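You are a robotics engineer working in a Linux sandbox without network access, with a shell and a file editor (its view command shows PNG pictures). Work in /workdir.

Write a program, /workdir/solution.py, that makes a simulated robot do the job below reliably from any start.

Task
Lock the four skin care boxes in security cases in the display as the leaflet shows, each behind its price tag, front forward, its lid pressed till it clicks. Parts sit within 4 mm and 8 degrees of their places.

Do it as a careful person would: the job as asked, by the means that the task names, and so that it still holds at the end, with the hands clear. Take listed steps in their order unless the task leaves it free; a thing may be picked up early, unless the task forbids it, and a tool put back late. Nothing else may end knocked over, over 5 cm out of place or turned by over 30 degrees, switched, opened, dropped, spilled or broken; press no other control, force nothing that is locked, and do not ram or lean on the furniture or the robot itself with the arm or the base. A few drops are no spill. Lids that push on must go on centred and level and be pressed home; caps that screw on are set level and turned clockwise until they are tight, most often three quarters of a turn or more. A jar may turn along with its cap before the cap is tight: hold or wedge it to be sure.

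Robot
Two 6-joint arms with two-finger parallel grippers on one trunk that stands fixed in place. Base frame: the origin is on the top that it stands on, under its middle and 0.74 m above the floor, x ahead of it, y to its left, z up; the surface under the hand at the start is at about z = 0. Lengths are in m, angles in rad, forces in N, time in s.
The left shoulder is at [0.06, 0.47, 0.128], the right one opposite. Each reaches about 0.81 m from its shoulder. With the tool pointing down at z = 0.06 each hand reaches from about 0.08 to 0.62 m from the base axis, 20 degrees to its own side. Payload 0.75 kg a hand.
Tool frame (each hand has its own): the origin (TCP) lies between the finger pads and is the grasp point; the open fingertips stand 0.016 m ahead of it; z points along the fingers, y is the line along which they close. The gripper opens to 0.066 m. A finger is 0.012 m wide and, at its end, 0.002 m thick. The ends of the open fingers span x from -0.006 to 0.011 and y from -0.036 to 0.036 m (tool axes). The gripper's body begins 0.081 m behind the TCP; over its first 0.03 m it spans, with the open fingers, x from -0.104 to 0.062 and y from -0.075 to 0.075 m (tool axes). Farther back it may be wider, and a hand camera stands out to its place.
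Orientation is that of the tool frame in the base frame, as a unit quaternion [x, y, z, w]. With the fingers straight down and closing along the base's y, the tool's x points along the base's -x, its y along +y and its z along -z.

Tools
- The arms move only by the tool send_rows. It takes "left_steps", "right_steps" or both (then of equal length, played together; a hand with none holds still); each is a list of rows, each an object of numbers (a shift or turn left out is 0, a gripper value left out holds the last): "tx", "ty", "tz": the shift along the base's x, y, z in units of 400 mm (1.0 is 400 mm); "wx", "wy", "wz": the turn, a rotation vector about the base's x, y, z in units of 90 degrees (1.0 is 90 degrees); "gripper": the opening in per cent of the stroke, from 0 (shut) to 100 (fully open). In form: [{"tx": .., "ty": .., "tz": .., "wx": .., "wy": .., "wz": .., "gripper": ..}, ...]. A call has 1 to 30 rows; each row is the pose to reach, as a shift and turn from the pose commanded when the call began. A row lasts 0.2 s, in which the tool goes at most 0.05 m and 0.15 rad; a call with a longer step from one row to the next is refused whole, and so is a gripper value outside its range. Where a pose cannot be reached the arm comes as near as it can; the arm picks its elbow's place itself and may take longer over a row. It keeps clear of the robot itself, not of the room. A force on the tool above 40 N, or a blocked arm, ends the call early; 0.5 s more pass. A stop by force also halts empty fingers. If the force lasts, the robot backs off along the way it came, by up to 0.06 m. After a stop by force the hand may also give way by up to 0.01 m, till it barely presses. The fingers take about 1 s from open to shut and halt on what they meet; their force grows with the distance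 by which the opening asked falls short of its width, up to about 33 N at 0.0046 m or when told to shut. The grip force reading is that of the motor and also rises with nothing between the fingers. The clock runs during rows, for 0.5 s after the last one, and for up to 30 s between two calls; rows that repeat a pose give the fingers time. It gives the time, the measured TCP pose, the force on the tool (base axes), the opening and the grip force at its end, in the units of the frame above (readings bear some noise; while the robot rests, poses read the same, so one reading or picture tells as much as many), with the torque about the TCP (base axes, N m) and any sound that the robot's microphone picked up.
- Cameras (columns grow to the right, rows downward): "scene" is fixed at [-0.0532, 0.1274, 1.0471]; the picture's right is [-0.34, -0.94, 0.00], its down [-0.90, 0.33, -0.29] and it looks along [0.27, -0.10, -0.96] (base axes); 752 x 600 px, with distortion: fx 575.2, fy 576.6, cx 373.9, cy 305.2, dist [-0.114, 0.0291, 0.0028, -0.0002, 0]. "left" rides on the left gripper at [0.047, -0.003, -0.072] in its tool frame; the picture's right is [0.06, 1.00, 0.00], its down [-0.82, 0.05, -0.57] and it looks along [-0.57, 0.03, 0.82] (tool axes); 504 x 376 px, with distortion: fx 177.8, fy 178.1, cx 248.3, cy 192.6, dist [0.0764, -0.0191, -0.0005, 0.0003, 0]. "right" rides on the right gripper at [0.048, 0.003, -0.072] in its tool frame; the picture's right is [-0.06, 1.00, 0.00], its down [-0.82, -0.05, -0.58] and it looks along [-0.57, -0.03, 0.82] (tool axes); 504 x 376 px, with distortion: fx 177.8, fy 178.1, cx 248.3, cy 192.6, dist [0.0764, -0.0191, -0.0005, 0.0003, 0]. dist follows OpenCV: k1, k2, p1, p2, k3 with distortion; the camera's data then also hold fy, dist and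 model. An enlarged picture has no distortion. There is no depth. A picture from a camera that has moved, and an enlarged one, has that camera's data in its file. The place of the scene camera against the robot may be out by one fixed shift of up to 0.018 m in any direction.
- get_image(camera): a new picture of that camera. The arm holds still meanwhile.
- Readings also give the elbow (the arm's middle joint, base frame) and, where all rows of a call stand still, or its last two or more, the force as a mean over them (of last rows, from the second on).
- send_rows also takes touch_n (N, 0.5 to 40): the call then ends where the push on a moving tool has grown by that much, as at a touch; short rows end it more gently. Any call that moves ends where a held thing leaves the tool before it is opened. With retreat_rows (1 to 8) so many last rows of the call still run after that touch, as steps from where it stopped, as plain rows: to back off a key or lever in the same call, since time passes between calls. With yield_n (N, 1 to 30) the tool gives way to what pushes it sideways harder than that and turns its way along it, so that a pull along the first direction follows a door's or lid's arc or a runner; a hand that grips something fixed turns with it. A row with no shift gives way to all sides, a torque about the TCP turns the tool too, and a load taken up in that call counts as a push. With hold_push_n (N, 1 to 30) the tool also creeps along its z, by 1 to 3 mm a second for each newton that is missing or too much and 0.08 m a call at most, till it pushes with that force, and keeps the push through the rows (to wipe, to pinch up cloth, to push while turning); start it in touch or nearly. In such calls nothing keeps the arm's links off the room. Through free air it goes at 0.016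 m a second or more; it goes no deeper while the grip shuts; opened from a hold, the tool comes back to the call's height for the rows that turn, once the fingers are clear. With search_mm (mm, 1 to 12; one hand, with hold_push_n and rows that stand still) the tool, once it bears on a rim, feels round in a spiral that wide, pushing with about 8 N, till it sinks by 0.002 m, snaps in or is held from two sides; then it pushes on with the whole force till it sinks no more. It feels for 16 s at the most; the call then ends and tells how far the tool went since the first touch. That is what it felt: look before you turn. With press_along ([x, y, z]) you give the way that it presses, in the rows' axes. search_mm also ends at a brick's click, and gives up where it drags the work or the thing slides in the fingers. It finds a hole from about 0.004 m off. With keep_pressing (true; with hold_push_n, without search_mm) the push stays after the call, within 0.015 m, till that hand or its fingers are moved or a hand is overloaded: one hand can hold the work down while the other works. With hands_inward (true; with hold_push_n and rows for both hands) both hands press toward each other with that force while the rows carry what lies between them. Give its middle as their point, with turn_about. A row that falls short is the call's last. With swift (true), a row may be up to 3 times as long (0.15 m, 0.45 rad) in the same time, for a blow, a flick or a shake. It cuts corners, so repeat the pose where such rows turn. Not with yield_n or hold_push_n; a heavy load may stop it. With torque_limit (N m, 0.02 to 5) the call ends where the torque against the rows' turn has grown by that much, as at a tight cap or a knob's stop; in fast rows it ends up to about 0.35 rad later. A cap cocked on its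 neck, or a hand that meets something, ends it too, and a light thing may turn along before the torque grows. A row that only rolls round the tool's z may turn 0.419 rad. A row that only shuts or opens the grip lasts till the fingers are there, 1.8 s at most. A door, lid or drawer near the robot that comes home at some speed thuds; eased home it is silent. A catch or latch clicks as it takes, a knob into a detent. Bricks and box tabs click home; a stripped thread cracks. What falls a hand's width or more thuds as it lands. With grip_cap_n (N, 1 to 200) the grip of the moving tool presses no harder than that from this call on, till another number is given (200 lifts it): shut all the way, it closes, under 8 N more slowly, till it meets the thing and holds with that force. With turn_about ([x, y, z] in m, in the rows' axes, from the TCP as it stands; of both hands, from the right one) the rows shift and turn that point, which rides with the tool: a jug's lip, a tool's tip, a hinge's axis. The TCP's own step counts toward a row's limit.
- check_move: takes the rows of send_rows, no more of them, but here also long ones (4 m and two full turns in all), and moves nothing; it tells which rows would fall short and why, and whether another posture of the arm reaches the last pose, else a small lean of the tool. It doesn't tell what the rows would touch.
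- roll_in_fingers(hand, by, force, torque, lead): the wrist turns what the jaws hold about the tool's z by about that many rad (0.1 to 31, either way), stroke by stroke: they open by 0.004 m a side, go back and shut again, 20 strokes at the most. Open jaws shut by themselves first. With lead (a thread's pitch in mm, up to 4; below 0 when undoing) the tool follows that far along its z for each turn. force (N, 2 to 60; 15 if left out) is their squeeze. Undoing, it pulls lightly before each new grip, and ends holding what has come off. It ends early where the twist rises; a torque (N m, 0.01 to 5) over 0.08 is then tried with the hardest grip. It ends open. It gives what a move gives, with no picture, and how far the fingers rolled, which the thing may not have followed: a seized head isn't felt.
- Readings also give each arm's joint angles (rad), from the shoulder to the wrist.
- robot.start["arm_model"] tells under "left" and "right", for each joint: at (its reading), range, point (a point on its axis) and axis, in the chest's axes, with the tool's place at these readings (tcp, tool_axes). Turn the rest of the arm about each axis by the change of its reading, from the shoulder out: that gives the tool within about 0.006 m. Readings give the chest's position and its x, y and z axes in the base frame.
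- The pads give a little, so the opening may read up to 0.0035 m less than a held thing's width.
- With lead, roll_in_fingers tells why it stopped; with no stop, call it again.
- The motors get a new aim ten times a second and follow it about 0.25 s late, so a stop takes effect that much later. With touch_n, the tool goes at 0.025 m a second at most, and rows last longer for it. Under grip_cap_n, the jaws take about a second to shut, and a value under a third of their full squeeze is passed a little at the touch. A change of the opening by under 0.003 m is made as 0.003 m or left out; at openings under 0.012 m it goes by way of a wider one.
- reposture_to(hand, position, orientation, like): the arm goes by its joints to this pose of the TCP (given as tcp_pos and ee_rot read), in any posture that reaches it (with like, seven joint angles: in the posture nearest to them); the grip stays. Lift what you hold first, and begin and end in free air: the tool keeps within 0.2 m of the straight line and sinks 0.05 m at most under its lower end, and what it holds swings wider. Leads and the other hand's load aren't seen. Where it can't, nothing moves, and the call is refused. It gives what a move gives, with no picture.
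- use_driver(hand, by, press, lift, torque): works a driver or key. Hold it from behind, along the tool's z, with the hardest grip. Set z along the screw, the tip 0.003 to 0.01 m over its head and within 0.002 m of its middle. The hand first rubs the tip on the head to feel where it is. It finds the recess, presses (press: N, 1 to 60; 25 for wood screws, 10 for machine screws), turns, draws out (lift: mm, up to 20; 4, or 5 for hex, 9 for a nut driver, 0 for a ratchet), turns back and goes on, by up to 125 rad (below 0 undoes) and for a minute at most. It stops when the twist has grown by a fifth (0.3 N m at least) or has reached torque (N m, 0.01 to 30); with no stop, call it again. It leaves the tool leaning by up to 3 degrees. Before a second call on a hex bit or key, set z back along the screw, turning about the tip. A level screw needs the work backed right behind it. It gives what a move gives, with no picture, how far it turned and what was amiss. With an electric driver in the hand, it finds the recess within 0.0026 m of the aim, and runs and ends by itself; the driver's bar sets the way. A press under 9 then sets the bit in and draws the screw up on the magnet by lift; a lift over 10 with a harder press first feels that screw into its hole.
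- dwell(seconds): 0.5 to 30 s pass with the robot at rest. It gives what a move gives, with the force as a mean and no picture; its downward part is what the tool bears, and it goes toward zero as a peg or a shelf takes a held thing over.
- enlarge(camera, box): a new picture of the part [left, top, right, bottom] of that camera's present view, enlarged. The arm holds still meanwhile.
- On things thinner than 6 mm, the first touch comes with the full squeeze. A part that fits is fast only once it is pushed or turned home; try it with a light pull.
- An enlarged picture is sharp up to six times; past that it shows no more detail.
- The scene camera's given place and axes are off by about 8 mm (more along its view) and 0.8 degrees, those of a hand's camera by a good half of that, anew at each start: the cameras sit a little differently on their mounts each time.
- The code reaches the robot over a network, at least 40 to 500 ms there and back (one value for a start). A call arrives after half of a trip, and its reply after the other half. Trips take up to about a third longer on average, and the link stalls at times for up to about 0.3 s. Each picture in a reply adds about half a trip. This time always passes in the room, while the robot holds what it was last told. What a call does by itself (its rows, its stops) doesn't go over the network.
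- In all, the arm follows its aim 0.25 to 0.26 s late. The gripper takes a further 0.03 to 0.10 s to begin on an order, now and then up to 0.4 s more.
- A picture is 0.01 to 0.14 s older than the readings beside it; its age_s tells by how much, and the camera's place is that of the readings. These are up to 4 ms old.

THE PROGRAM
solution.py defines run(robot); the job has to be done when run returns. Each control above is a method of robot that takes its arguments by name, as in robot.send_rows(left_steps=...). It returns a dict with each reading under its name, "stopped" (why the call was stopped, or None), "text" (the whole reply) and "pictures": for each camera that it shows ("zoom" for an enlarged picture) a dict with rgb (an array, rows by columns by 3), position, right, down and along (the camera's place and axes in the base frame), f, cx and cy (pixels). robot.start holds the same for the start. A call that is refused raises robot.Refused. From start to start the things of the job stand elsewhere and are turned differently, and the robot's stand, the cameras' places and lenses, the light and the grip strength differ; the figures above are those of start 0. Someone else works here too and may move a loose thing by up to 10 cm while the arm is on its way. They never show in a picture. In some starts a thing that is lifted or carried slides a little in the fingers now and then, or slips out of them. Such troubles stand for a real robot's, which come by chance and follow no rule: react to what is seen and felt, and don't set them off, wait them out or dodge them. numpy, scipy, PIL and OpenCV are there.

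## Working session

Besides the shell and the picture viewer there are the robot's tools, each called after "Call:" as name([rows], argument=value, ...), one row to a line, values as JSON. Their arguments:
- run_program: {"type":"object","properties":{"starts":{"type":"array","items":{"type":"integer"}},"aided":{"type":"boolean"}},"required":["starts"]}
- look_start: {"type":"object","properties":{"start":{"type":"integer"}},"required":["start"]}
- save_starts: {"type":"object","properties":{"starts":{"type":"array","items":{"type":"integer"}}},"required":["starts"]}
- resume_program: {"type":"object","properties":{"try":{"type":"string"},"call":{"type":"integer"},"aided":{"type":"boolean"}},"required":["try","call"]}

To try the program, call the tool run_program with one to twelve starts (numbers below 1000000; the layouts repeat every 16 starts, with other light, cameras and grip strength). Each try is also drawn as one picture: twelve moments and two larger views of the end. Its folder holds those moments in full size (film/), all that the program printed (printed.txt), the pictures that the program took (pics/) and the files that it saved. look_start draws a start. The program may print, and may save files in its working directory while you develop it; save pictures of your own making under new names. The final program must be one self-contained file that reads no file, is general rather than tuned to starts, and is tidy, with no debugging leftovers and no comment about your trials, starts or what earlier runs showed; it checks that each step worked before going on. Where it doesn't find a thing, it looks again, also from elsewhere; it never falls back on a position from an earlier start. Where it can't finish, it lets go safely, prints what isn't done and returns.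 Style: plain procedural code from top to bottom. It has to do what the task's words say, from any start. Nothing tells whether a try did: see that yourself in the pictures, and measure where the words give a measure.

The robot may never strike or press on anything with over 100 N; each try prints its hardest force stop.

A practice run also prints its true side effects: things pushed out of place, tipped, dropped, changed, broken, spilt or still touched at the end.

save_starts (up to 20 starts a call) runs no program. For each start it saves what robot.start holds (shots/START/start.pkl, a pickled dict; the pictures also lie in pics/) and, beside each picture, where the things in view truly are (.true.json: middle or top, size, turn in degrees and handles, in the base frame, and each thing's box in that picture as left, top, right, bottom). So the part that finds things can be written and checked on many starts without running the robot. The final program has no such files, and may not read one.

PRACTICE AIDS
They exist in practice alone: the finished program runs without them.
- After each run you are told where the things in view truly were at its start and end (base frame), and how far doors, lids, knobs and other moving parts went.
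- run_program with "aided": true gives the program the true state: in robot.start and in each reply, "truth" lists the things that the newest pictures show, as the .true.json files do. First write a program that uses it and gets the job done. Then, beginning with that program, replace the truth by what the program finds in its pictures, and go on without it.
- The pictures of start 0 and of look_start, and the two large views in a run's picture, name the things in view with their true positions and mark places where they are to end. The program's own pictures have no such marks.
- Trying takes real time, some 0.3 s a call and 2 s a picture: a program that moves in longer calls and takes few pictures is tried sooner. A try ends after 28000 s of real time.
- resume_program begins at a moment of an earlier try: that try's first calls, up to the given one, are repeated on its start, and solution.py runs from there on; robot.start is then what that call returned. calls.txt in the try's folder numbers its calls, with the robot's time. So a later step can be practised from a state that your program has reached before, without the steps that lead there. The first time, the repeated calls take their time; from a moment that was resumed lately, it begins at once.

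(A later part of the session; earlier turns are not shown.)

```bash
cd /workdir && wc -l src/*.py && cat src/00_head.py src/10_models.py src/20_vision.py
```

```text
   83 src/00_head.py
  114 src/10_models.py
  237 src/20_vision.py
  192 src/25_search.py
   52 src/30_arm.py
   84 src/35_motion.py
  192 src/40_eyes.py
  270 src/50_plan.py
  193 src/60_act.py
  100 src/70_find.py
   84 src/90_main.py
 1601 total
"""Lock four skin care boxes in security cases in a display.

Order of work, as on the leaflet: cases into the pockets, boxes into the cases, lids pressed on.
Places come from fitting edge models of the parts to the pictures.  The scene camera finds
the parts; the hand camera then measures the hand, the held part and its place before every grip
and every insertion.
"""
import itertools

import cv2
import numpy as np
from scipy.spatial.transform import Rotation

MM = 0.001
DEG = np.pi / 180
HANDS = ("left", "right")
UP = np.array([0.0, 0.0, 1.0])
STROKE = 0.066
SHOULDER = {"left": np.array([0.06, 0.47, 0.128]), "right": np.array([0.06, -0.47, 0.128])}


class Trouble(Exception):
    """A step did not work."""


# ---------------------------------------------------------------- poses

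def rot_x(a):
    c, s = np.cos(a), np.sin(a)
    return np.array([[1.0, 0, 0], [0, c, -s], [0, s, c]])


def rot_y(a):
    c, s = np.cos(a), np.sin(a)
    return np.array([[c, 0, s], [0, 1.0, 0], [-s, 0, c]])


def rot_z(a):
    c, s = np.cos(a), np.sin(a)
    return np.array([[c, -s, 0], [s, c, 0], [0, 0, 1.0]])


def pose(p=(0, 0, 0), R=np.eye(3)):
    T = np.eye(4)
    T[:3, :3] = R
    T[:3, 3] = p
    return T


def inverse(T):
    return pose(-T[:3, :3].T @ T[:3, 3], T[:3, :3].T)


def place(T, points):
    return np.asarray(points) @ T[:3, :3].T + T[:3, 3]


def shifted(T, by):
    return pose(T[:3, 3] + by, T[:3, :3])


def nudged(T, d):
    """T shifted by d[:3] and turned about its own origin by the rotation vector d[3:]."""
    return pose(T[:3, 3] + d[:3], cv2.Rodrigues(np.array(d[3:], float))[0] @ T[:3, :3])


def offset(A, B):
    """The nudge that takes B to A."""
    return np.r_[A[:3, 3] - B[:3, 3], Rotation.from_matrix(A[:3, :3] @ B[:3, :3].T).as_rotvec()]


def spread(shift_mm, turn_deg):
    """Covariance of a nudge from its standard deviations."""
    return np.diag(np.r_[np.ones(3) * shift_mm * MM, np.ones(3) * turn_deg * DEG] ** 2)


def norm(v):
    return np.linalg.norm(v, axis=-1)


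def unit(v):
    return v / (norm(v)[..., None] + 1e-12)


# ---------------------------------------------------------------- shapes of the things
# A thing's frame lies in the middle of its bounding box, z up, its front towards -y.

SIZE = {name: np.array(size) * MM for name, size in {
    "tall case": (42, 42, 86), "wide case": (64, 48, 50),
    "tall lid": (48, 48, 34), "wide lid": (70, 54, 34),
    "serum": (34, 34, 98), "night cream": (56, 40, 62),
    "day cream": (56, 40, 62), "sun fluid": (34, 34, 98),
    "display": (305, 80.2, 26), "leaflet": (420.5, 300.7, 3)}.items()}
BOXES = ("serum", "night cream", "day cream", "sun fluid")
CASE_FLOOR, LID_KNOB, POCKET_FLOOR = 3 * MM, 3 * MM, 8 * MM
# The display's pockets from the robot's left to its right: place along the display, size, box.
POCKETS = ((-117.4 * MM, "tall", "serum"), (-44.15 * MM, "wide", "night cream"),
           (44.15 * MM, "wide", "day cream"), (117.4 * MM, "tall", "sun fluid"))
# A finger's outline as its hand's camera sees it, in tool axes, with y counted from its pad.
FINGER = np.array([(-25.2, 6.5, -50.1), (-2.2, 0.4, 16.9), (8.5, 0.1, 15.1), (19.2, 22.5, -36.7)]) * MM

# The middle of the pads in tool axes.
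PAD = np.array([3, 0, 8]) * MM

# Weights on red, green and blue under which a material stands out from what lies round it.
LIGHT = np.array([0.33, 0.34, 0.33])
CLEAR = np.array([-0.9, 0.0, 1.5])
RIM = np.array([-0.35, 0.2, 1.0])
GREEN = np.array([-0.3, 1.0, -0.7])
TINT = {"serum": np.array([-0.1, -0.9, 0.8]), "night cream": np.array([0.5, -0.9, -0.1]),
        "day cream": np.array([-1.0, 0.3, 0.4]), "sun fluid": np.array([0.8, -0.3, -0.8])}


def edge(a, b, inward, normal, other, outline, crease=(0, 0, 0), width=0.0):
    """An edge of the face with this normal; other is the normal of the face beyond it.

    outline and crease weigh the colours where that other face is turned away and where it is seen.
    With a width, it is a thin line and not a step.
    """
    return np.r_[a, b, inward, normal, other, outline, crease, width]


def block_edges(middle, size, colour):
    edges = []
    for i, j in itertools.permutations(range(3), 2):
        ei, ej, ek = np.eye(3)[[i, j, 3 - i - j]]
        for si, sj in itertools.product((-1, 1), repeat=2):
            m = middle + (si * ei + sj * ej) * size / 2
            edges.append(edge(m - ek * size / 2, m + ek * size / 2, -sj * ej, si * ei, sj * ej, colour, LIGHT))
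    return edges


def outline_edges(corners, colour, normal=UP, width=0.0):
    middle = np.mean(corners, axis=0)
    return [edge(a, b, unit(middle - (a + b) / 2), normal, -normal, colour, width=width)
            for a, b in zip(corners, np.roll(corners, 1, axis=0))]


def rectangle(x, y, z, half_x, half_y):
    return np.array([[x + i * half_x, y + j * half_y, z] for i, j in ((-1, -1), (1, -1), (1, 1), (-1, 1))])


def circle(x, y, z, radius, n):
    a = np.arange(n) * 2 * np.pi / n
    radius = radius / np.cos(np.pi / n)
    return np.c_[x + radius * np.cos(a), y + radius * np.sin(a), np.full(n, z)]


def finger_outline(side, opening):
    return (FINGER + [0, opening / 2, 0]) * [1, side, 1]


def shape_from(edges, blocks):
    """A shape: samples every few millimetres along its edges, and its opaque blocks (middle, size)."""
    edges = np.array(edges)
    count = np.maximum(1, (norm(edges[:, 3:6] - edges[:, :3]) - 2 * MM) // (4 * MM)).astype(int)
    number = np.repeat(np.arange(len(edges)), count)
    e = edges[number]
    share = np.concatenate([(np.arange(n) + 1.0) / (n + 1) for n in count])[:, None]
    return dict(point=e[:, :3] + share * (e[:, 3:6] - e[:, :3]), along=unit(e[:, 3:6] - e[:, :3]),
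                inward=e[:, 6:9], normal=e[:, 9:12], other=e[:, 12:15], outline=e[:, 15:18],
                crease=e[:, 18:21], width=e[:, 21], number=number, blocks=blocks)


def build_shape(kind):
    size = SIZE[kind]
    top = size[2] / 2
    if kind in BOXES:
        blocks = [(np.zeros(3), size)]
        edges = block_edges(*blocks[0], TINT[kind])
    elif kind.endswith("lid"):
        blocks = [(-UP * LID_KNOB / 2, size - UP * LID_KNOB)]
        edges = block_edges(*blocks[0], -LIGHT) + outline_edges(circle(0, 0, top, 11 * MM, 20), LIGHT)
    elif kind.endswith("case"):
        blocks = [(UP * (CASE_FLOOR / 2 - top), np.r_[size[:2], CASE_FLOOR])]
        edges = block_edges(*blocks[0], CLEAR)
        edges += outline_edges(rectangle(0, 0, top, *(size[:2] / 2 - 0.2 * MM)), RIM, width=1.3 * MM)
    elif kind == "leaflet":
        blocks = [(np.zeros(3), size)]
        edges = outline_edges(rectangle(0, 0, top, *size[:2] / 2), LIGHT)
    else:
        rail = np.array([size[0], 3.75 * MM, 27.3 * MM])
        blocks = [(np.zeros(3), size), (np.array([0, -size[1] - rail[1], rail[2] - size[2]]) / 2, rail)]
        edges = block_edges(*blocks[0], -LIGHT) + block_edges(*blocks[1], GREEN)
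        for x, form, _ in POCKETS:
            edges += outline_edges(rectangle(x, 0, top, *(SIZE[form + " case"][:2] / 2 + 4.25 * MM)), -LIGHT)
        tab = np.array([14, 49.6, 2]) * MM
        for side in (-1, 1):
            edges += block_edges(np.array([side * (size[0] + tab[0]), 0, tab[2] - size[2]]) / 2, tab, -LIGHT)
    return shape_from(edges, blocks)


SHAPE = {kind: build_shape(kind) for kind in SIZE}
SHAPE["fingers"] = shape_from([e for side in (-1, 1) for e in outline_edges(finger_outline(side, STROKE), -LIGHT, -UP)[1:]], [])
# The front and inner edges of the two plates on which the arms stand, in the base frame.
SHAPE["plates"] = shape_from([e for side in (-1, 1) for e in outline_edges(
    (circle(0, 0, 5 * MM, 102.3 * MM, 8) @ rot_z(112.5 * DEG) + SHOULDER["left"] * [1, 1, 0]) * [1, side, 1], -LIGHT)[1:5]], [])

# ---------------------------------------------------------------- fitting shapes to pictures

def prepare(raw):
    """A picture without distortion, with its camera's given pose."""
    rgb = raw["rgb"].astype(np.float32)
    h, w = rgb.shape[:2]
    free = np.ones((h, w), np.uint8)
    if "dist" in raw:
        given = np.array([[raw["f"], 0, raw["cx"]], [0, raw["fy"], raw["cy"]], [0, 0, 1]])
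        plain = np.array([[raw["f"], 0, raw["cx"]], [0, raw["f"], raw["cy"]], [0, 0, 1]])
        u, v = cv2.initUndistortRectifyMap(given, np.array(raw["dist"], float), None, plain, (w, h), cv2.CV_32FC1)
        rgb = cv2.remap(rgb, u, v, cv2.INTER_CUBIC, borderMode=cv2.BORDER_REPLICATE)
        free = ((u >= 0) & (u <= w - 1) & (v >= 0) & (v <= h - 1)).astype(np.uint8)
    free = cv2.erode(free, np.ones((5, 5), np.uint8), borderValue=0)
    axes = Rotation.from_matrix(np.c_[raw["right"], raw["down"], raw["along"]]).as_matrix()
    return dict(rgb=cv2.GaussianBlur(rgb, (0, 0), 0.6), free=free, f=raw["f"], barrel=raw.get("dist", [0, 0])[:2],
                centre=np.array([raw["cx"], raw["cy"]]), given=pose(raw["position"], axes))


def project(picture, camera, points):
    """Pixels and depths of points."""
    local = (np.asarray(points) - camera[:3, 3]) @ camera[:3, :3]
    depth = np.maximum(local[..., 2], 1e-3)
    return picture["centre"] + picture["f"] * local[..., :2] / depth[..., None], depth


def pixels_at(image, uv):
    flat = uv.reshape(len(uv), -1, 2).astype(np.float32)
    values = cv2.remap(image, flat, None, cv2.INTER_LINEAR, borderMode=cv2.BORDER_REPLICATE)
    return values.reshape(uv.shape[:-1] + image.shape[2:])


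def in_view(picture, uv):
    h, w = picture["free"].shape
    at = np.clip(np.rint(uv), 0, [w - 1, h - 1]).astype(int)
    return picture["free"][at[..., 1], at[..., 0]] > 0


def solid_blocks(things):
    return [(thing["pose"] @ pose(middle), size) for thing in things for middle, size in SHAPE[thing["kind"]]["blocks"]]


def hidden(eye, points, blocks, margin=-0.3 * MM):
    """Which points have one of the blocks between them and the eye."""
    result = np.zeros(len(points), bool)
    for T, size in blocks:
        start = (eye - T[:3, 3]) @ T[:3, :3]
        way = (points - eye) @ T[:3, :3] + 1e-12
        a, b = (-size / 2 - margin - start) / way, (size / 2 + margin - start) / way
        enter, leave = np.minimum(a, b).max(axis=1), np.maximum(a, b).min(axis=1)
        result |= (enter < leave) & (leave > 0) & (enter < 1)
    return result


def visible_edges(picture, camera, thing, others=()):
    """The edge samples of a thing that the picture should show."""
    shape, T, eye = SHAPE[thing["kind"]], thing["pose"], camera[:3, 3]
    sight = unit(place(inverse(T), eye) - shape["point"])
    facing, beyond = (shape["normal"] * sight).sum(1), (shape["other"] * sight).sum(1)
    higher = (shape["normal"] - shape["other"]) @ T[2, :3] > 0.7
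    keep = np.flatnonzero((facing > 0) & ((beyond <= 0) | (higher & (beyond > 0.1))))
    points = place(T, shape["point"][keep])
    uv, depth = project(picture, camera, points)
    good = in_view(picture, uv) & (depth > 0.02)
    if good.any():
        good[good] = ~(hidden(eye, points[good], solid_blocks([thing]))
                       | hidden(eye, points[good], solid_blocks(o for o in others if o is not thing), 0.5 * MM))
    keep, points, uv, depth = keep[good], points[good], uv[good], depth[good]
    run = project(picture, camera, points + MM * shape["along"][keep] @ T[:3, :3].T)[0] - uv
    across = unit(run)[:, ::-1] * [-1, 1]
    inward = project(picture, camera, points + MM * shape["inward"][keep] @ T[:3, :3].T)[0] - uv
    reach = (across * inward).sum(1)
    return dict(index=keep, uv=uv, depth=depth, run=run, across=across * np.where(reach < 0, -1, 1)[:, None],
                colour=np.where(beyond[keep, None] <= 0, shape["outline"][keep], shape["crease"][keep]),
                width=shape["width"][keep] / MM * np.abs(reach), line=shape["width"][keep] > 0,
                sure=beyond[keep] <= 0, number=shape["number"][keep], weight=np.clip(norm(run) * 4 / 5, 0, 1))


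def edge_response(picture, edges, reach):
    """How well each sample's edge shows at whole pixels from -reach to reach across it."""
    gap = np.where(edges["line"], np.clip(np.rint(edges["width"] / 2 + 1.3), 2, 6), 1).astype(int)
    pad = int(gap.max())
    steps = np.arange(-reach - pad, reach + pad + 1)
    run = unit(edges["run"]) * np.clip(norm(edges["run"]) * 0.8, 0.8, 3)[:, None]
    uv = (edges["uv"][:, None, None] + steps[:, None, None] * edges["across"][:, None, None]
          + np.arange(-2, 3)[:, None] * run[:, None, None])
    profile = np.einsum("nstc,nc->ns", pixels_at(picture["rgb"], uv), edges["colour"]) / 5
    at = np.arange(pad, pad + 2 * reach + 1)
    inner = np.take_along_axis(profile, at + gap[:, None], axis=1)
    outer = np.take_along_axis(profile, at - gap[:, None], axis=1)
    ridge = 1.5 * (profile[:, at] - 0.65 * np.maximum(inner, outer) - 0.35 * np.minimum(inner, outer))
    response = np.where(edges["line"][:, None], ridge, inner - outer)
    return response * in_view(picture, uv[:, at, 2])


def edge_points(picture, edges, reach):
    """For each sample, the best edge within reach: its distance in pixels and how far to trust it."""
    response = edge_response(picture, edges, reach + 1)
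    before, middle, after = response[:, :-2], response[:, 1:-1], response[:, 2:]
    steps = np.arange(-reach, reach + 1)
    merit = np.sqrt(np.maximum(middle, 0)) * np.exp(-0.7 * (steps / reach) ** 2)
    merit *= (middle >= before) & (middle > after) & (before != 0) & (after != 0)
    best = merit.argmax(axis=1)
    rows = np.arange(len(best))
    a, b, c = before[rows, best], middle[rows, best], after[rows, best]
    distance = steps[best] + np.clip(0.5 * (a - c) / np.minimum(a - 2 * b + c, -1e-6), -0.5, 0.5)
    return distance, np.clip((b - 2.0) / 6.0, 0, 1) * (merit[rows, best] > 0)


def pixel_gradient(picture, camera, points, across):
    """Change of each point's pixel across its edge per metre that the point moves."""
    local = (points - camera[:3, 3]) @ camera[:3, :3]
    slope = np.c_[across, -(across * local[:, :2]).sum(1) / local[:, 2]] * (picture["f"] / local[:, 2:])
    return slope @ camera[:3, :3].T


def fit(pictures, camera, things, reaches=(8, 5, 3, 2, 2), others=()):
    """Refine a camera and things on pictures of that camera.

    Each is a dict with a pose and its covariance; an optional "prior" is the pose that the covariance
    belongs to.  A thing marked "held" rides with the camera.  Refined copies come back, the things
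    with "support", the share of their expected edges that was found, and "seen", the amount of them.
    """
    bodies = [dict(body) for body in [camera] + list(things)]
    priors = [body.pop("prior", body["pose"]) for body in bodies]
    trusts = [np.linalg.inv(body["cov"]) for body in bodies]
    first = bodies[0]["pose"]
    size = 6 * len(bodies)
    for reach in reaches:
        found = []
        for k, thing in enumerate(bodies[1:], 1):
            for picture in pictures:
                edges = visible_edges(picture, bodies[0]["pose"], thing, bodies[1:] + list(others))
                if len(edges["uv"]) >= 4:
                    distance, trust = edge_points(picture, edges, reach)
                    share = np.bincount(edges["number"], edges["weight"])[edges["number"]]
                    noise = 0.3 ** 2 + (0.15 * MM * picture["f"] / edges["depth"]) ** 2
                    found.append(dict(edges, k=k, picture=picture, trust=trust, noise=noise,
                                      goal=edges["uv"] + distance[:, None] * edges["across"],
                                      worth=edges["weight"] / np.maximum(1, share / 3) / noise))
        for narrow in (1.0, 0.7, 0.5):
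            H, g = np.zeros((size, size)), np.zeros(size)
            eye = bodies[0]["pose"]
            carried = eye @ inverse(first)
            for k, body in enumerate(bodies):
                block = slice(6 * k, 6 * k + 6)
                H[block, block] += trusts[k]
                g[block] += trusts[k] @ offset(carried @ priors[k] if body.get("held") else priors[k], body["pose"])
            for m in found:
                thing = bodies[m["k"]]
                points = place(thing["pose"], SHAPE[thing["kind"]]["point"][m["index"]])
                m["miss"] = ((m["goal"] - project(m["picture"], eye, points)[0]) * m["across"]).sum(1)
                slope = pixel_gradient(m["picture"], eye, points, m["across"])
                J = np.c_[-slope, -np.cross(points - eye[:3, 3], slope), slope, np.cross(points - thing["pose"][:3, 3], slope)]
                if thing.get("held"):
                    J[:, :6] = 0
                scale = np.maximum(0.5 * reach * narrow, 1.5 * np.sqrt(m["noise"]))
                w = m["worth"] * m["trust"] / (1 + (m["miss"] / scale) ** 2) ** 2
                at = np.r_[0:6, 6 * m["k"]:6 * m["k"] + 6]
                H[np.ix_(at, at)] += (J.T * w) @ J
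                g[at] += (J.T * w) @ m["miss"]
            step = np.linalg.solve(H, g).reshape(-1, 6)
            for body, d in zip(bodies, step):
                body["pose"] = nudged(body["pose"], d)
            for thing in bodies[1:]:
                if thing.get("held"):
                    thing["pose"] = bodies[0]["pose"] @ inverse(eye) @ thing["pose"]
    cov = np.linalg.inv(H)
    for k, body in enumerate(bodies):
        own = [m for m in found if m["k"] == k]
        body["cov"] = cov[6 * k:6 * k + 6, 6 * k:6 * k + 6]
        body["seen"] = sum(m["weight"] @ m["sure"] for m in own)
        matched = sum((m["weight"] * m["trust"]) @ (m["sure"] & (m["miss"] ** 2 < 9 * m["noise"])) for m in own)
        body["support"] = matched / max(body["seen"], 1e-6)
    return bodies[0], bodies[1:]


def best_shifts(picture, edge_sets, radius, step, count=3):
    """The shifts in pixels under which the edges match the picture best, with their scores from 0 to 1."""
    edges = {key: np.concatenate([e[key] for e in edge_sets]) for key in edge_sets[0]}
    if edges["weight"].sum() < 3:
        return []
    marks = np.linspace(0, edges["weight"].sum(), int(min(edges["weight"].sum() * 1.5, 260)) + 2)[1:-1]
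    edges = {key: value[np.searchsorted(np.cumsum(edges["weight"]), marks)] for key, value in edges.items()}
    if ("soft", step) not in picture:
        picture["soft", step] = cv2.GaussianBlur(picture["rgb"], (0, 0), 0.55 * step)
    ticks = np.arange(-int(radius / step), int(radius / step) + 1) * step
    shifts = np.stack(np.meshgrid(ticks, ticks), axis=-1)
    uv = (edges["uv"][:, None] + shifts.reshape(-1, 2)).astype(np.float32)
    gap = np.where(edges["line"], np.maximum(edges["width"] / 2 + 1.3, 1.3 * step), max(1, 0.7 * step))
    side = (gap[:, None] * edges["across"])[:, None].astype(np.float32)
    inner, middle, outer = [(pixels_at(picture["soft", step], uv + s * side) @ edges["colour"][:, :, None].astype(np.float32))[..., 0]
                            for s in (1, 0, -1)]
    response = np.where(edges["line"][:, None], 2 * (middle - 0.65 * np.maximum(inner, outer) - 0.35 * np.minimum(inner, outer)), inner - outer)
    score = np.where(in_view(picture, uv), np.tanh(np.maximum(response, -5) / 10), 0.1).mean(axis=0).reshape(len(ticks), -1)
    score = (score * (1 - 0.15 * (norm(shifts) / radius) ** 2)).astype(np.float32)
    peaks = np.argwhere(score >= cv2.dilate(score, np.ones((5, 5), np.uint8)))
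    peaks = sorted(peaks, key=lambda at: -score[at[0], at[1]])[:count]
    return [(shifts[i, j], float(score[i, j])) for i, j in peaks]


def swung(picture, camera, uv, shift):
    """The camera turned so that what it shows at uv moves by shift."""
    before, after = [unit(np.r_[at - picture["centre"], picture["f"]]) for at in (uv, uv + shift)]
    return nudged(camera, np.r_[0, 0, 0, camera[:3, :3] @ np.cross(after, before)])



def align(picture, camera, things, others, blur):
    """Fit a camera whose aim may be out by so many pixels; the best fit comes back."""
    eye = camera["pose"]
    guesses = [(0, eye)]
    if blur > 4:
        step = max(2, round(blur / 12))
        roll = 2 * np.sqrt(eye[:3, 2] @ camera["cov"][3:, 3:] @ eye[:3, 2])
        guesses = []
        for turn in np.arange(-int(roll / 0.04), int(roll / 0.04) + 1) * 0.04:
            rolled = eye @ pose(R=rot_z(turn))
            edges = [visible_edges(picture, rolled, thing, others) for thing in things if not thing.get("held")]
            for shift, score in best_shifts(picture, edges, blur, step) if edges else []:
                middle = np.concatenate([e["uv"] for e in edges]).mean(axis=0)
                guesses.append((score, swung(picture, rolled, middle, shift)))
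        guesses = sorted(guesses, key=lambda guess: -guess[0])[:4] or [(0, eye)]
    fits = []
    for _, guess in guesses:
        start = [dict(thing, pose=guess @ inverse(eye) @ thing["pose"]) if thing.get("held") else thing for thing in things]
        fits.append(fit([picture], dict(camera, pose=guess, prior=eye), start, (8, 6, 4, 3, 2, 2) if blur > 4 else (5, 3, 2, 2), others))
        if match(fits[-1][1]) > 0.75:
            break
    return max(fits, key=lambda result: match(result[1]))


def match(things):
    """The share of the expected edges of these fitted things that was found, if they are enough to go by."""
    seen = np.array([min(thing["seen"], 60) * (not thing.get("held")) for thing in things])
    return seen @ [thing["support"] for thing in things] / max(seen.sum(), 14)
```

```bash
cd /workdir && cat src/25_search.py src/30_arm.py src/35_motion.py
```

```text
# ---------------------------------------------------------------- searching a picture for things

COUNT = {"leaflet": 1, "display": 1, "serum": 1, "night cream": 1, "day cream": 1, "sun fluid": 1,
         "tall lid": 2, "wide lid": 2, "tall case": 2, "wide case": 2}
# A material's hue, how far it may stray, and its least and greatest lightness, all against the table's colour.
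MATERIAL = {"leaflet": ((0.90, 0.97, 1.13), 0.1, 0.95, 3.0), "display": ((0.87, 0.95, 1.18), 0.25, 0.05, 0.75),
            "serum": ((0.80, 0.70, 1.50), 0.25, 0.15, 1.6), "night cream": ((1.77, 0.54, 0.69), 0.33, 0.15, 1.6),
            "day cream": ((0.40, 1.16, 1.45), 0.33, 0.15, 1.6), "sun fluid": ((1.60, 0.94, 0.46), 0.33, 0.15, 1.6),
            "lid": ((0.87, 0.95, 1.18), 0.25, 0.05, 0.75), "knob": ((0.82, 0.95, 1.23), 0.13, 0.7, 1.6),
            "case": ((0.85, 0.96, 1.19), 0.13, 0.65, 1.3), "rail": ((0.95, 1.3, 0.75), 0.25, 0.2, 1.8)}
CELL = 4 * MM
TABLE = np.stack(np.meshgrid(np.arange(-0.08, 0.84, CELL), np.arange(-0.62, 0.62, CELL), [0.0], indexing="ij"), axis=-1)[:, :, 0]
# The robot's own feet on the table: middle and radius.
FEET = (((0.0, 0.0), 0.05), ((0.06, 0.47), 0.1), ((0.06, -0.47), 0.1))


def material_of(kind):
    return kind if kind in MATERIAL else kind.split()[1]


def resting(shift_mm, turn_deg):
    """Covariance of a thing that rests on something level."""
    return spread(np.array([shift_mm, shift_mm, 0.15]), np.array([0.05, 0.05, turn_deg]))


def table_colour(picture, camera):
    uv, depth = project(picture, camera, TABLE[25:150:2, 25:-25:2])
    colours = pixels_at(picture["rgb"], uv)[in_view(picture, uv) & (depth > 0.02)]
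    warmth = (colours[:, 0] - colours[:, 2]) / (colours.sum(axis=1) + 1)
    plain = (warmth > 0.04) & (warmth < 0.2) & (colours[:, 1] > colours[:, 2])
    return np.median(colours[plain], axis=0) if plain.sum() > 20 else np.array([130.0, 118.0, 96.0])


def likeness(picture, camera, material, points):
    """How much the picture shows this material at these points, from 0 to 1."""
    if "table" not in picture:
        picture["table"] = table_colour(picture, camera)
    hue, stray, dim, bright = MATERIAL[material]
    uv, depth = project(picture, camera, points)
    colour = np.maximum(pixels_at(picture["rgb"], uv), 1) / picture["table"]
    light = colour.mean(axis=-1)
    alike = np.exp(-(norm(colour / light[..., None] - hue) / stray) ** 4)
    return alike * np.clip(np.minimum(light - dim, bright - light) / 0.1 + 0.5, 0, 1) * in_view(picture, uv) * (depth > 0.02)


def blurred(grid, width):
    return cv2.GaussianBlur(grid, (0, 0), width / CELL, borderType=cv2.BORDER_CONSTANT)


def seeds(picture, camera, kind, known, fallen):
    """Places where a patch of this kind's material shows.  An upright lid is told by its knob, the display by its rail."""
    material, width = material_of(kind), np.sqrt(SIZE[kind][:2].prod())
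    height = solid_blocks([dict(kind=kind, pose=stances(kind, False)[0])])[0][0][2, 3]
    points = TABLE + UP * (SIZE[kind][2] if material in ("lid", "display") else height)
    alike = likeness(picture, camera, material, points)
    lit = alike > 0.05
    alike[lit] *= ~hidden(camera[:3, 3], points[lit] + 0.02 * (points[lit] - camera[:3, 3]), solid_blocks(known), 3 * MM)
    for middle, radius in FEET:
        alike[norm(TABLE[..., :2] - middle) < radius] = 0
    merits = [blurred(alike, 0.3 * width) - 0.7 * blurred(alike, 0.9 * width)]
    if material == "lid":
        hole = cv2.morphologyEx(alike, cv2.MORPH_CLOSE, np.ones((8, 8), np.uint8), borderValue=0) - alike
        merits = [blurred(hole * likeness(picture, camera, "knob", points), 8 * MM)] + merits * fallen
    if material == "display":
        merits = [100 * blurred(likeness(picture, camera, "rail", points), 0.5 * width) * blurred(alike, 0.3 * width)]
    places, span = [], 2 * int(0.4 * width / CELL) + 1
    for merit in merits:
        peaks = np.argwhere((merit >= cv2.dilate(merit, np.ones((span, span), np.uint8))) & (merit > 0.1))
        for i, j in sorted(peaks, key=lambda at: -merit[at[0], at[1]])[:4 if kind in MATERIAL else 12]:
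            places.append(sighted(picture, camera, project(picture, camera, points[i, j])[0], height))
    return places


def stances(kind, fallen):
    """The ways in which a thing can rest on the table."""
    size = SIZE[kind]
    if kind == "leaflet":
        return [pose(UP * 0.135, rot_z(a * DEG) @ rot_x(60 * DEG)) for a in range(-130, -49, 5)]
    if kind == "display":
        return [pose(UP * size[2] / 2, rot_z(a * DEG)) for a in range(-130, -49, 5)]
    square = size[0] == size[1]
    ways = [(np.eye(3), size[2], 90 if square else 180)]
    if fallen:
        round_about = 180 if kind in BOXES else 360
        ways += [(rot_x(90 * DEG), size[1], round_about)] + [(rot_y(90 * DEG), size[0], round_about)] * (not square)
        ways += [(rot_x(180 * DEG), size[2], ways[0][2])] * (kind not in BOXES)
    return [pose(UP * height / 2, rot_z(a * DEG) @ R) for R, height, turn in ways for a in range(0, turn, 15)]


def filled(picture, camera, thing, known):
    """How much of a thing's opaque body shows its material."""
    T, size = solid_blocks([thing])[0]
    points = place(T, np.array(list(itertools.product((-0.35, 0, 0.35), repeat=3))) * size)
    points = points[in_view(picture, project(picture, camera, points)[0]) & ~hidden(camera[:3, 3], points, solid_blocks(known))]
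    return likeness(picture, camera, material_of(thing["kind"]), points[None]).mean() if len(points) else 0.0


def best_near(picture, camera, kind, seed, known, fallen):
    """The pose near a seed in which a thing of this kind fits the picture best."""
    eye = camera["pose"]
    uv, depth = project(picture, eye, seed)
    radius = (12 * MM + 0.2 * SIZE[kind].max()) * picture["f"] / depth
    guesses = []
    for T in stances(kind, fallen):
        body = solid_blocks([dict(kind=kind, pose=T)])[0][0][:3, 3]
        edges = visible_edges(picture, eye, dict(kind=kind, pose=shifted(T, sighted(picture, eye, uv, body[2]) - body)), known)
        for shift, score in best_shifts(picture, [edges], radius, max(1, round(radius / 11)), 1):
            guesses.append((score, shifted(T, sighted(picture, eye, uv + shift, body[2]) - body)))
    fits = []
    first = int(np.clip(0.3 * radius, 3, 9))
    for _, T in sorted(guesses, key=lambda guess: -guess[0])[:4 if fallen else 2]:
        refined, (thing,) = fit([picture], camera, [dict(kind=kind, pose=T, cov=resting(30, 20))], (first, first // 2 + 1, 2, 2), known)
        merit = thing["support"] * min(1, 0.4 + filled(picture, refined["pose"], thing, known)) * min(1, thing["seen"] / 8)
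        middle = sighted(picture, eye, project(picture, refined["pose"], thing["pose"][:3, 3])[0], T[2, 3])
        fits.append(dict(thing, merit=merit, pose=pose(middle, thing["pose"][:3, :3]), cov=resting(10, 5)))
    return max(fits, key=lambda thing: thing["merit"], default=None)


def sighted(picture, camera, uv, height):
    """The point at this height that a pixel shows."""
    ray = camera[:3, :3] @ np.r_[uv - picture["centre"], picture["f"]]
    return camera[:3, 3] + ray * (height - camera[2, 3]) / min(ray[2], -1e-3)


def overlap(a, b):
    """Whether two loose things would stand in each other."""
    return norm(a["pose"][:2, 3] - b["pose"][:2, 3]) < 0.45 * (SIZE[a["kind"]].min() + SIZE[b["kind"]].min())


def search(picture, camera, wanted, known, fallen=False):
    """Look all over a picture for the wanted kinds (one entry a thing); those that are found come back."""
    wanted, found = list(wanted), []
    for material in MATERIAL:
        kinds = [kind for kind in COUNT if kind in wanted and material_of(kind) == material]
        others = list(known) + found
        places = seeds(picture, camera["pose"], kinds[0], others, fallen) if kinds else []
        options = [best_near(picture, camera, kind, seed, others, fallen) for seed in places for kind in kinds]
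        for thing in sorted(filter(None, options), key=lambda thing: -thing["merit"]):
            if thing["merit"] > 0.5 and thing["kind"] in wanted and not any(overlap(thing, o) for o in list(known) + found):
                wanted.remove(thing["kind"])
                found.append(thing)
    return found





# ---------------------------------------------------------------- reading a box's front

# Bands of light print on a face: from and to in shares of its height, counted from the top, and strength.
PRINT_BACK = ((0.11, 0.56, 0.25), (0.63, 0.91, 1.0))
PRINT_FRONT = {"serum": ((0.31, 0.43, 0.4), (0.55, 0.62, 1.0), (0.75, 0.81, 0.3)),
               "sun fluid": ((0.31, 0.43, 0.3), (0.49, 0.67, 1.0), (0.75, 0.81, 0.25)),
               "night cream": ((0.28, 0.41, 0.6), (0.45, 0.72, 1.0), (0.75, 0.8, 0.3)),
               "day cream": ((0.28, 0.41, 0.7), (0.45, 0.72, 0.9), (0.75, 0.8, 0.3))}
INK = {"serum": (0.3, 0.7, 0), "night cream": (0, 0.6, 0.4), "day cream": (0.9, 0.1, 0), "sun fluid": (0, 0.3, 0.7)}


def symmetries(kind, tumbled=False):
    """The turns that map a thing's outline on itself."""
    turns = [rot_z(a * DEG) for a in range(0, 360, 90 if SIZE[kind][0] == SIZE[kind][1] else 180)]
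    return [pose(R=R) for R in turns + [R @ rot_x(np.pi) for R in turns] * tumbled]


def print_match(picture, camera, kind, T, bands, known):
    """How well the face of a box towards its -y shows these bands of print; 0 where it isn't seen well."""
    share = np.linspace(0.06, 0.95, 60)
    across, down = np.meshgrid(np.linspace(-0.33, 0.33, 15), share)
    points = place(T, np.stack([across, np.full_like(down, -0.5), 0.5 - down], axis=-1) * SIZE[kind])
    uv = project(picture, camera, points)[0]
    slant = -T[:3, 1] @ unit(camera[:3, 3] - points[30, 7])
    clear = in_view(picture, uv).ravel() & ~hidden(camera[:3, 3], points.reshape(-1, 3), solid_blocks(known), MM)
    if slant < 0.13 or clear.mean() < 0.97 or norm(uv[0, 7] - uv[-1, 7]) < 18:
        return 0.0
    pattern = sum(level * ((share > a) & (share < b)) for a, b, level in bands)
    profiles = np.c_[(pixels_at(picture["rgb"], uv) @ INK[kind]).mean(axis=1), np.convolve(pattern, np.hanning(6), "same")]
    trend = np.vander(share, 2)
    seen, wanted = (profiles - trend @ np.linalg.lstsq(trend, profiles, rcond=None)[0]).T
    return seen @ unit(wanted) / np.sqrt(seen @ seen + 1.2 ** 2 * len(seen))


def read_front(picture, camera, thing, known):
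    """Turn a box's frame so that its printed front lies towards -y, if the picture tells."""
    kind, others = thing["kind"], [other for other in known if other is not thing]
    poses = [thing["pose"] @ S for S in symmetries(kind, thing.get("tumbled", False))]
    scores = np.array([print_match(picture, camera, kind, T, PRINT_FRONT[kind], others)
                       + print_match(picture, camera, kind, T @ pose(R=rot_z(np.pi)), PRINT_BACK, others) for T in poses])
    second, best = np.sort(scores)[-2:]
    if best > 0.62 and best - second > 0.25:
        thing.update(pose=poses[scores.argmax()], read=True)

# ---------------------------------------------------------------- arm geometry

UPPER_ARM, ELBOW_OFFSET, FOREARM, HAND_LENGTH = np.hypot(0.3, 0.06), np.arctan2(0.06, 0.3), 0.3, 0.1997
JOINT_LOW = np.array([-2.9, -1.7, 0.3, -1.6, 0.15, -3.02])
JOINT_HIGH = np.array([2.9, 1.2, 3.05, 1.6, 2.18, 3.02])


def links(hand, q):
    """Elbow, wrist, tool pose and joint axes at these joint angles."""
    waist = rot_z(q[0])
    fore = waist @ rot_y(q[1] + q[2])
    rolled = fore @ rot_z(q[3])
    R = rolled @ rot_y(q[4]) @ rot_z(q[5])
    elbow = SHOULDER[hand] + UPPER_ARM * (waist @ rot_y(q[1] + ELBOW_OFFSET))[:, 2]
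    wrist = elbow + FOREARM * fore[:, 2]
    axes = np.array([UP, waist[:, 1], waist[:, 1], fore[:, 2], rolled[:, 1], R[:, 2]])
    return elbow, wrist, pose(wrist + HAND_LENGTH * R[:, 2], R), axes


def tool_pose(hand, q):
    return links(hand, q)[2]


def joint_angles(hand, T):
    """Joint angles for a tool pose; beyond reach, those of the stretched arm."""
    w = T[:3, 3] - HAND_LENGTH * T[:3, 2] - SHOULDER[hand]
    c = np.clip((w @ w - UPPER_ARM ** 2 - FOREARM ** 2) / (2 * UPPER_ARM * FOREARM), -1, 0.975)
    bend, swing = np.arccos(c), np.arctan2(w[1], w[0])
    lean = np.arctan2(np.hypot(w[0], w[1]), w[2]) - np.arctan2(FOREARM * np.sin(bend), UPPER_ARM + FOREARM * c)
    M = (rot_z(swing) @ rot_y(lean + bend)).T @ T[:3, :3]
    return np.array([swing, lean - ELBOW_OFFSET, bend + ELBOW_OFFSET, np.arctan2(M[1, 2], M[0, 2]),
                     np.arccos(np.clip(M[2, 2], -1, 1)), np.arctan2(M[2, 1], -M[2, 0])])


def joint_room(q):
    """The least distance of any joint from its limit."""
    return min((q - JOINT_LOW).min(), (JOINT_HIGH - q).min())


def jacobian(hand, q):
    elbow, wrist, T, axes = links(hand, q)
    pivots = np.array([SHOULDER[hand], SHOULDER[hand], elbow, wrist, wrist, wrist])
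    return np.c_[np.cross(axes, T[:3, 3] - pivots), axes].T


def lever(arm_vector):
    """How a nudge of a frame moves a frame that is fixed to it at this distance."""
    A = np.eye(6)
    A[:3, 3:] = np.cross(arm_vector, np.eye(3))
    return A


# ---------------------------------------------------------------- moving by the readings

LAG_UP = np.array([3.0, -2.0, 1.0, 3.0, 5.0, 3.0]) / 1000
LAG_DOWN = np.array([-3.0, -36.0, -15.0, -3.0, -4.0, -3.0]) / 1000


def reading(job, hand):
    return pose(job["reply"][hand + "_tcp_pos"], Rotation.from_quat(job["reply"][hand + "_ee_rot"]).as_matrix())


def reposture(job, hand, T):
    """Go to a pose in free air; the pose commanded is then known exactly."""
    q, side = joint_angles(hand, T), -np.sign(SHOULDER[hand][1])
    job["reply"] = job["robot"].reposture_to(hand=hand, position=T[:3, 3].tolist(),
                                             orientation=Rotation.from_matrix(T[:3, :3]).as_quat().tolist(),
                                             like=np.insert(q * [side, 1, 1, side, 1, side], 2, 0).tolist())
    job[hand].update(command=T, synced=True)


def rows_to(start, poses):
    steps = [offset(T, start) / np.repeat([0.4, np.pi / 2], 3) for T in poses]
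    return [dict(zip(("tx", "ty", "tz", "wx", "wy", "wz"), step.tolist())) for step in steps]


def send(job, hand, commands, opening=None):
    """Play commanded poses, with more rows between those that lie too far apart."""
    arm = job[hand]
    poses = []
    for T in commands:
        last = poses[-1] if poses else arm["command"]
        d = offset(T, last)
        n = int(max(norm(d[:3]) / 0.049, norm(d[3:]) / 0.148)) + 1
        poses += [nudged(last, d * (i + 1) / n) for i in range(n)]
    while poses:
        batch = list(itertools.takewhile(lambda T: norm(offset(T, arm["command"])[3:]) < 2.9, poses[:30]))
        rows = rows_to(arm["command"], batch)
        if opening is not None:
            for row in rows:
                row["gripper"] = float(np.clip(100 * opening / STROKE, 0, 100))
        reply = job["reply"] = job["robot"].send_rows(**{hand + "_steps": rows})
        arm["command"], poses = batch[-1], poses[len(batch):]
        arm["clicked"] |= any(sound in str(reply.get("heard")) for sound in ("snap", "click"))
        if reply["stopped"] or "out of reach" in reply["text"]:
            arm.update(command=reading(job, hand), synced=False)
            raise Trouble("the %s arm fell short: %s" % (hand, reply["stopped"] or "out of reach"))


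def lag_scale(hand, q):
    """The shoulder's friction grows with the load of the outstretched arm."""
    return np.array([1, max(norm((links(hand, q)[1] - SHOULDER[hand])[:2]), 0.12) / 0.43, 1, 1, 1, 1])


def follow(job, hand, path, opening=None):
    """Take the joints along a path, each commanded ahead by its friction lag, and learn that lag anew."""
    arm = job[hand]
    first = last = joint_angles(hand, reading(job, hand))
    ahead = (joint_angles(hand, arm["command"]) - first) / lag_scale(hand, first)
    way, commands = np.zeros(6), []
    for q in path:
        going = np.abs(q - last) > 0.0012
        way = np.where(going, np.sign(q - last), way)
        last = np.where(going, q, last)
        lag = np.where(way > 0, arm["lag_up"], np.where(way < 0, arm["lag_down"], ahead))
        commands.append(tool_pose(hand, np.clip(q + lag * lag_scale(hand, q), JOINT_LOW - 0.1, JOINT_HIGH + 0.015)))
    send(job, hand, commands + commands[-1:], opening)
    now = joint_angles(hand, reading(job, hand))
    behind = (joint_angles(hand, arm["command"]) - now) / lag_scale(hand, now)
    if arm["synced"] and np.abs(now - path[-1]).max() < 0.02:
        arm["lag_up"] += 0.5 * (way > 0) * np.clip(behind - arm["lag_up"], -0.006, 0.006)
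        arm["lag_down"] += 0.5 * (way < 0) * np.clip(behind - arm["lag_down"], -0.006, 0.006)


def timed(hand, corners, speed):
    """Joint angles, one set a row, along a line of joint angles; it starts and ends slowly."""
    poses = [tool_pose(hand, q) for q in corners]
    steps = [offset(b, a) for a, b in zip(poses, poses[1:])]
    marks = np.r_[0, np.cumsum([max(norm(d[:3]) / (0.2 * speed), norm(d[3:]) / 0.13, 1e-6) for d in steps])]
    pace = np.ones(int(marks[-1] + 1.9))
    pace[0] *= 0.7
    pace[-1] *= 0.35
    at = np.cumsum(pace) / pace.sum() * marks[-1]
    return np.array([np.interp(at, marks, column) for column in np.transpose(corners)]).T
```

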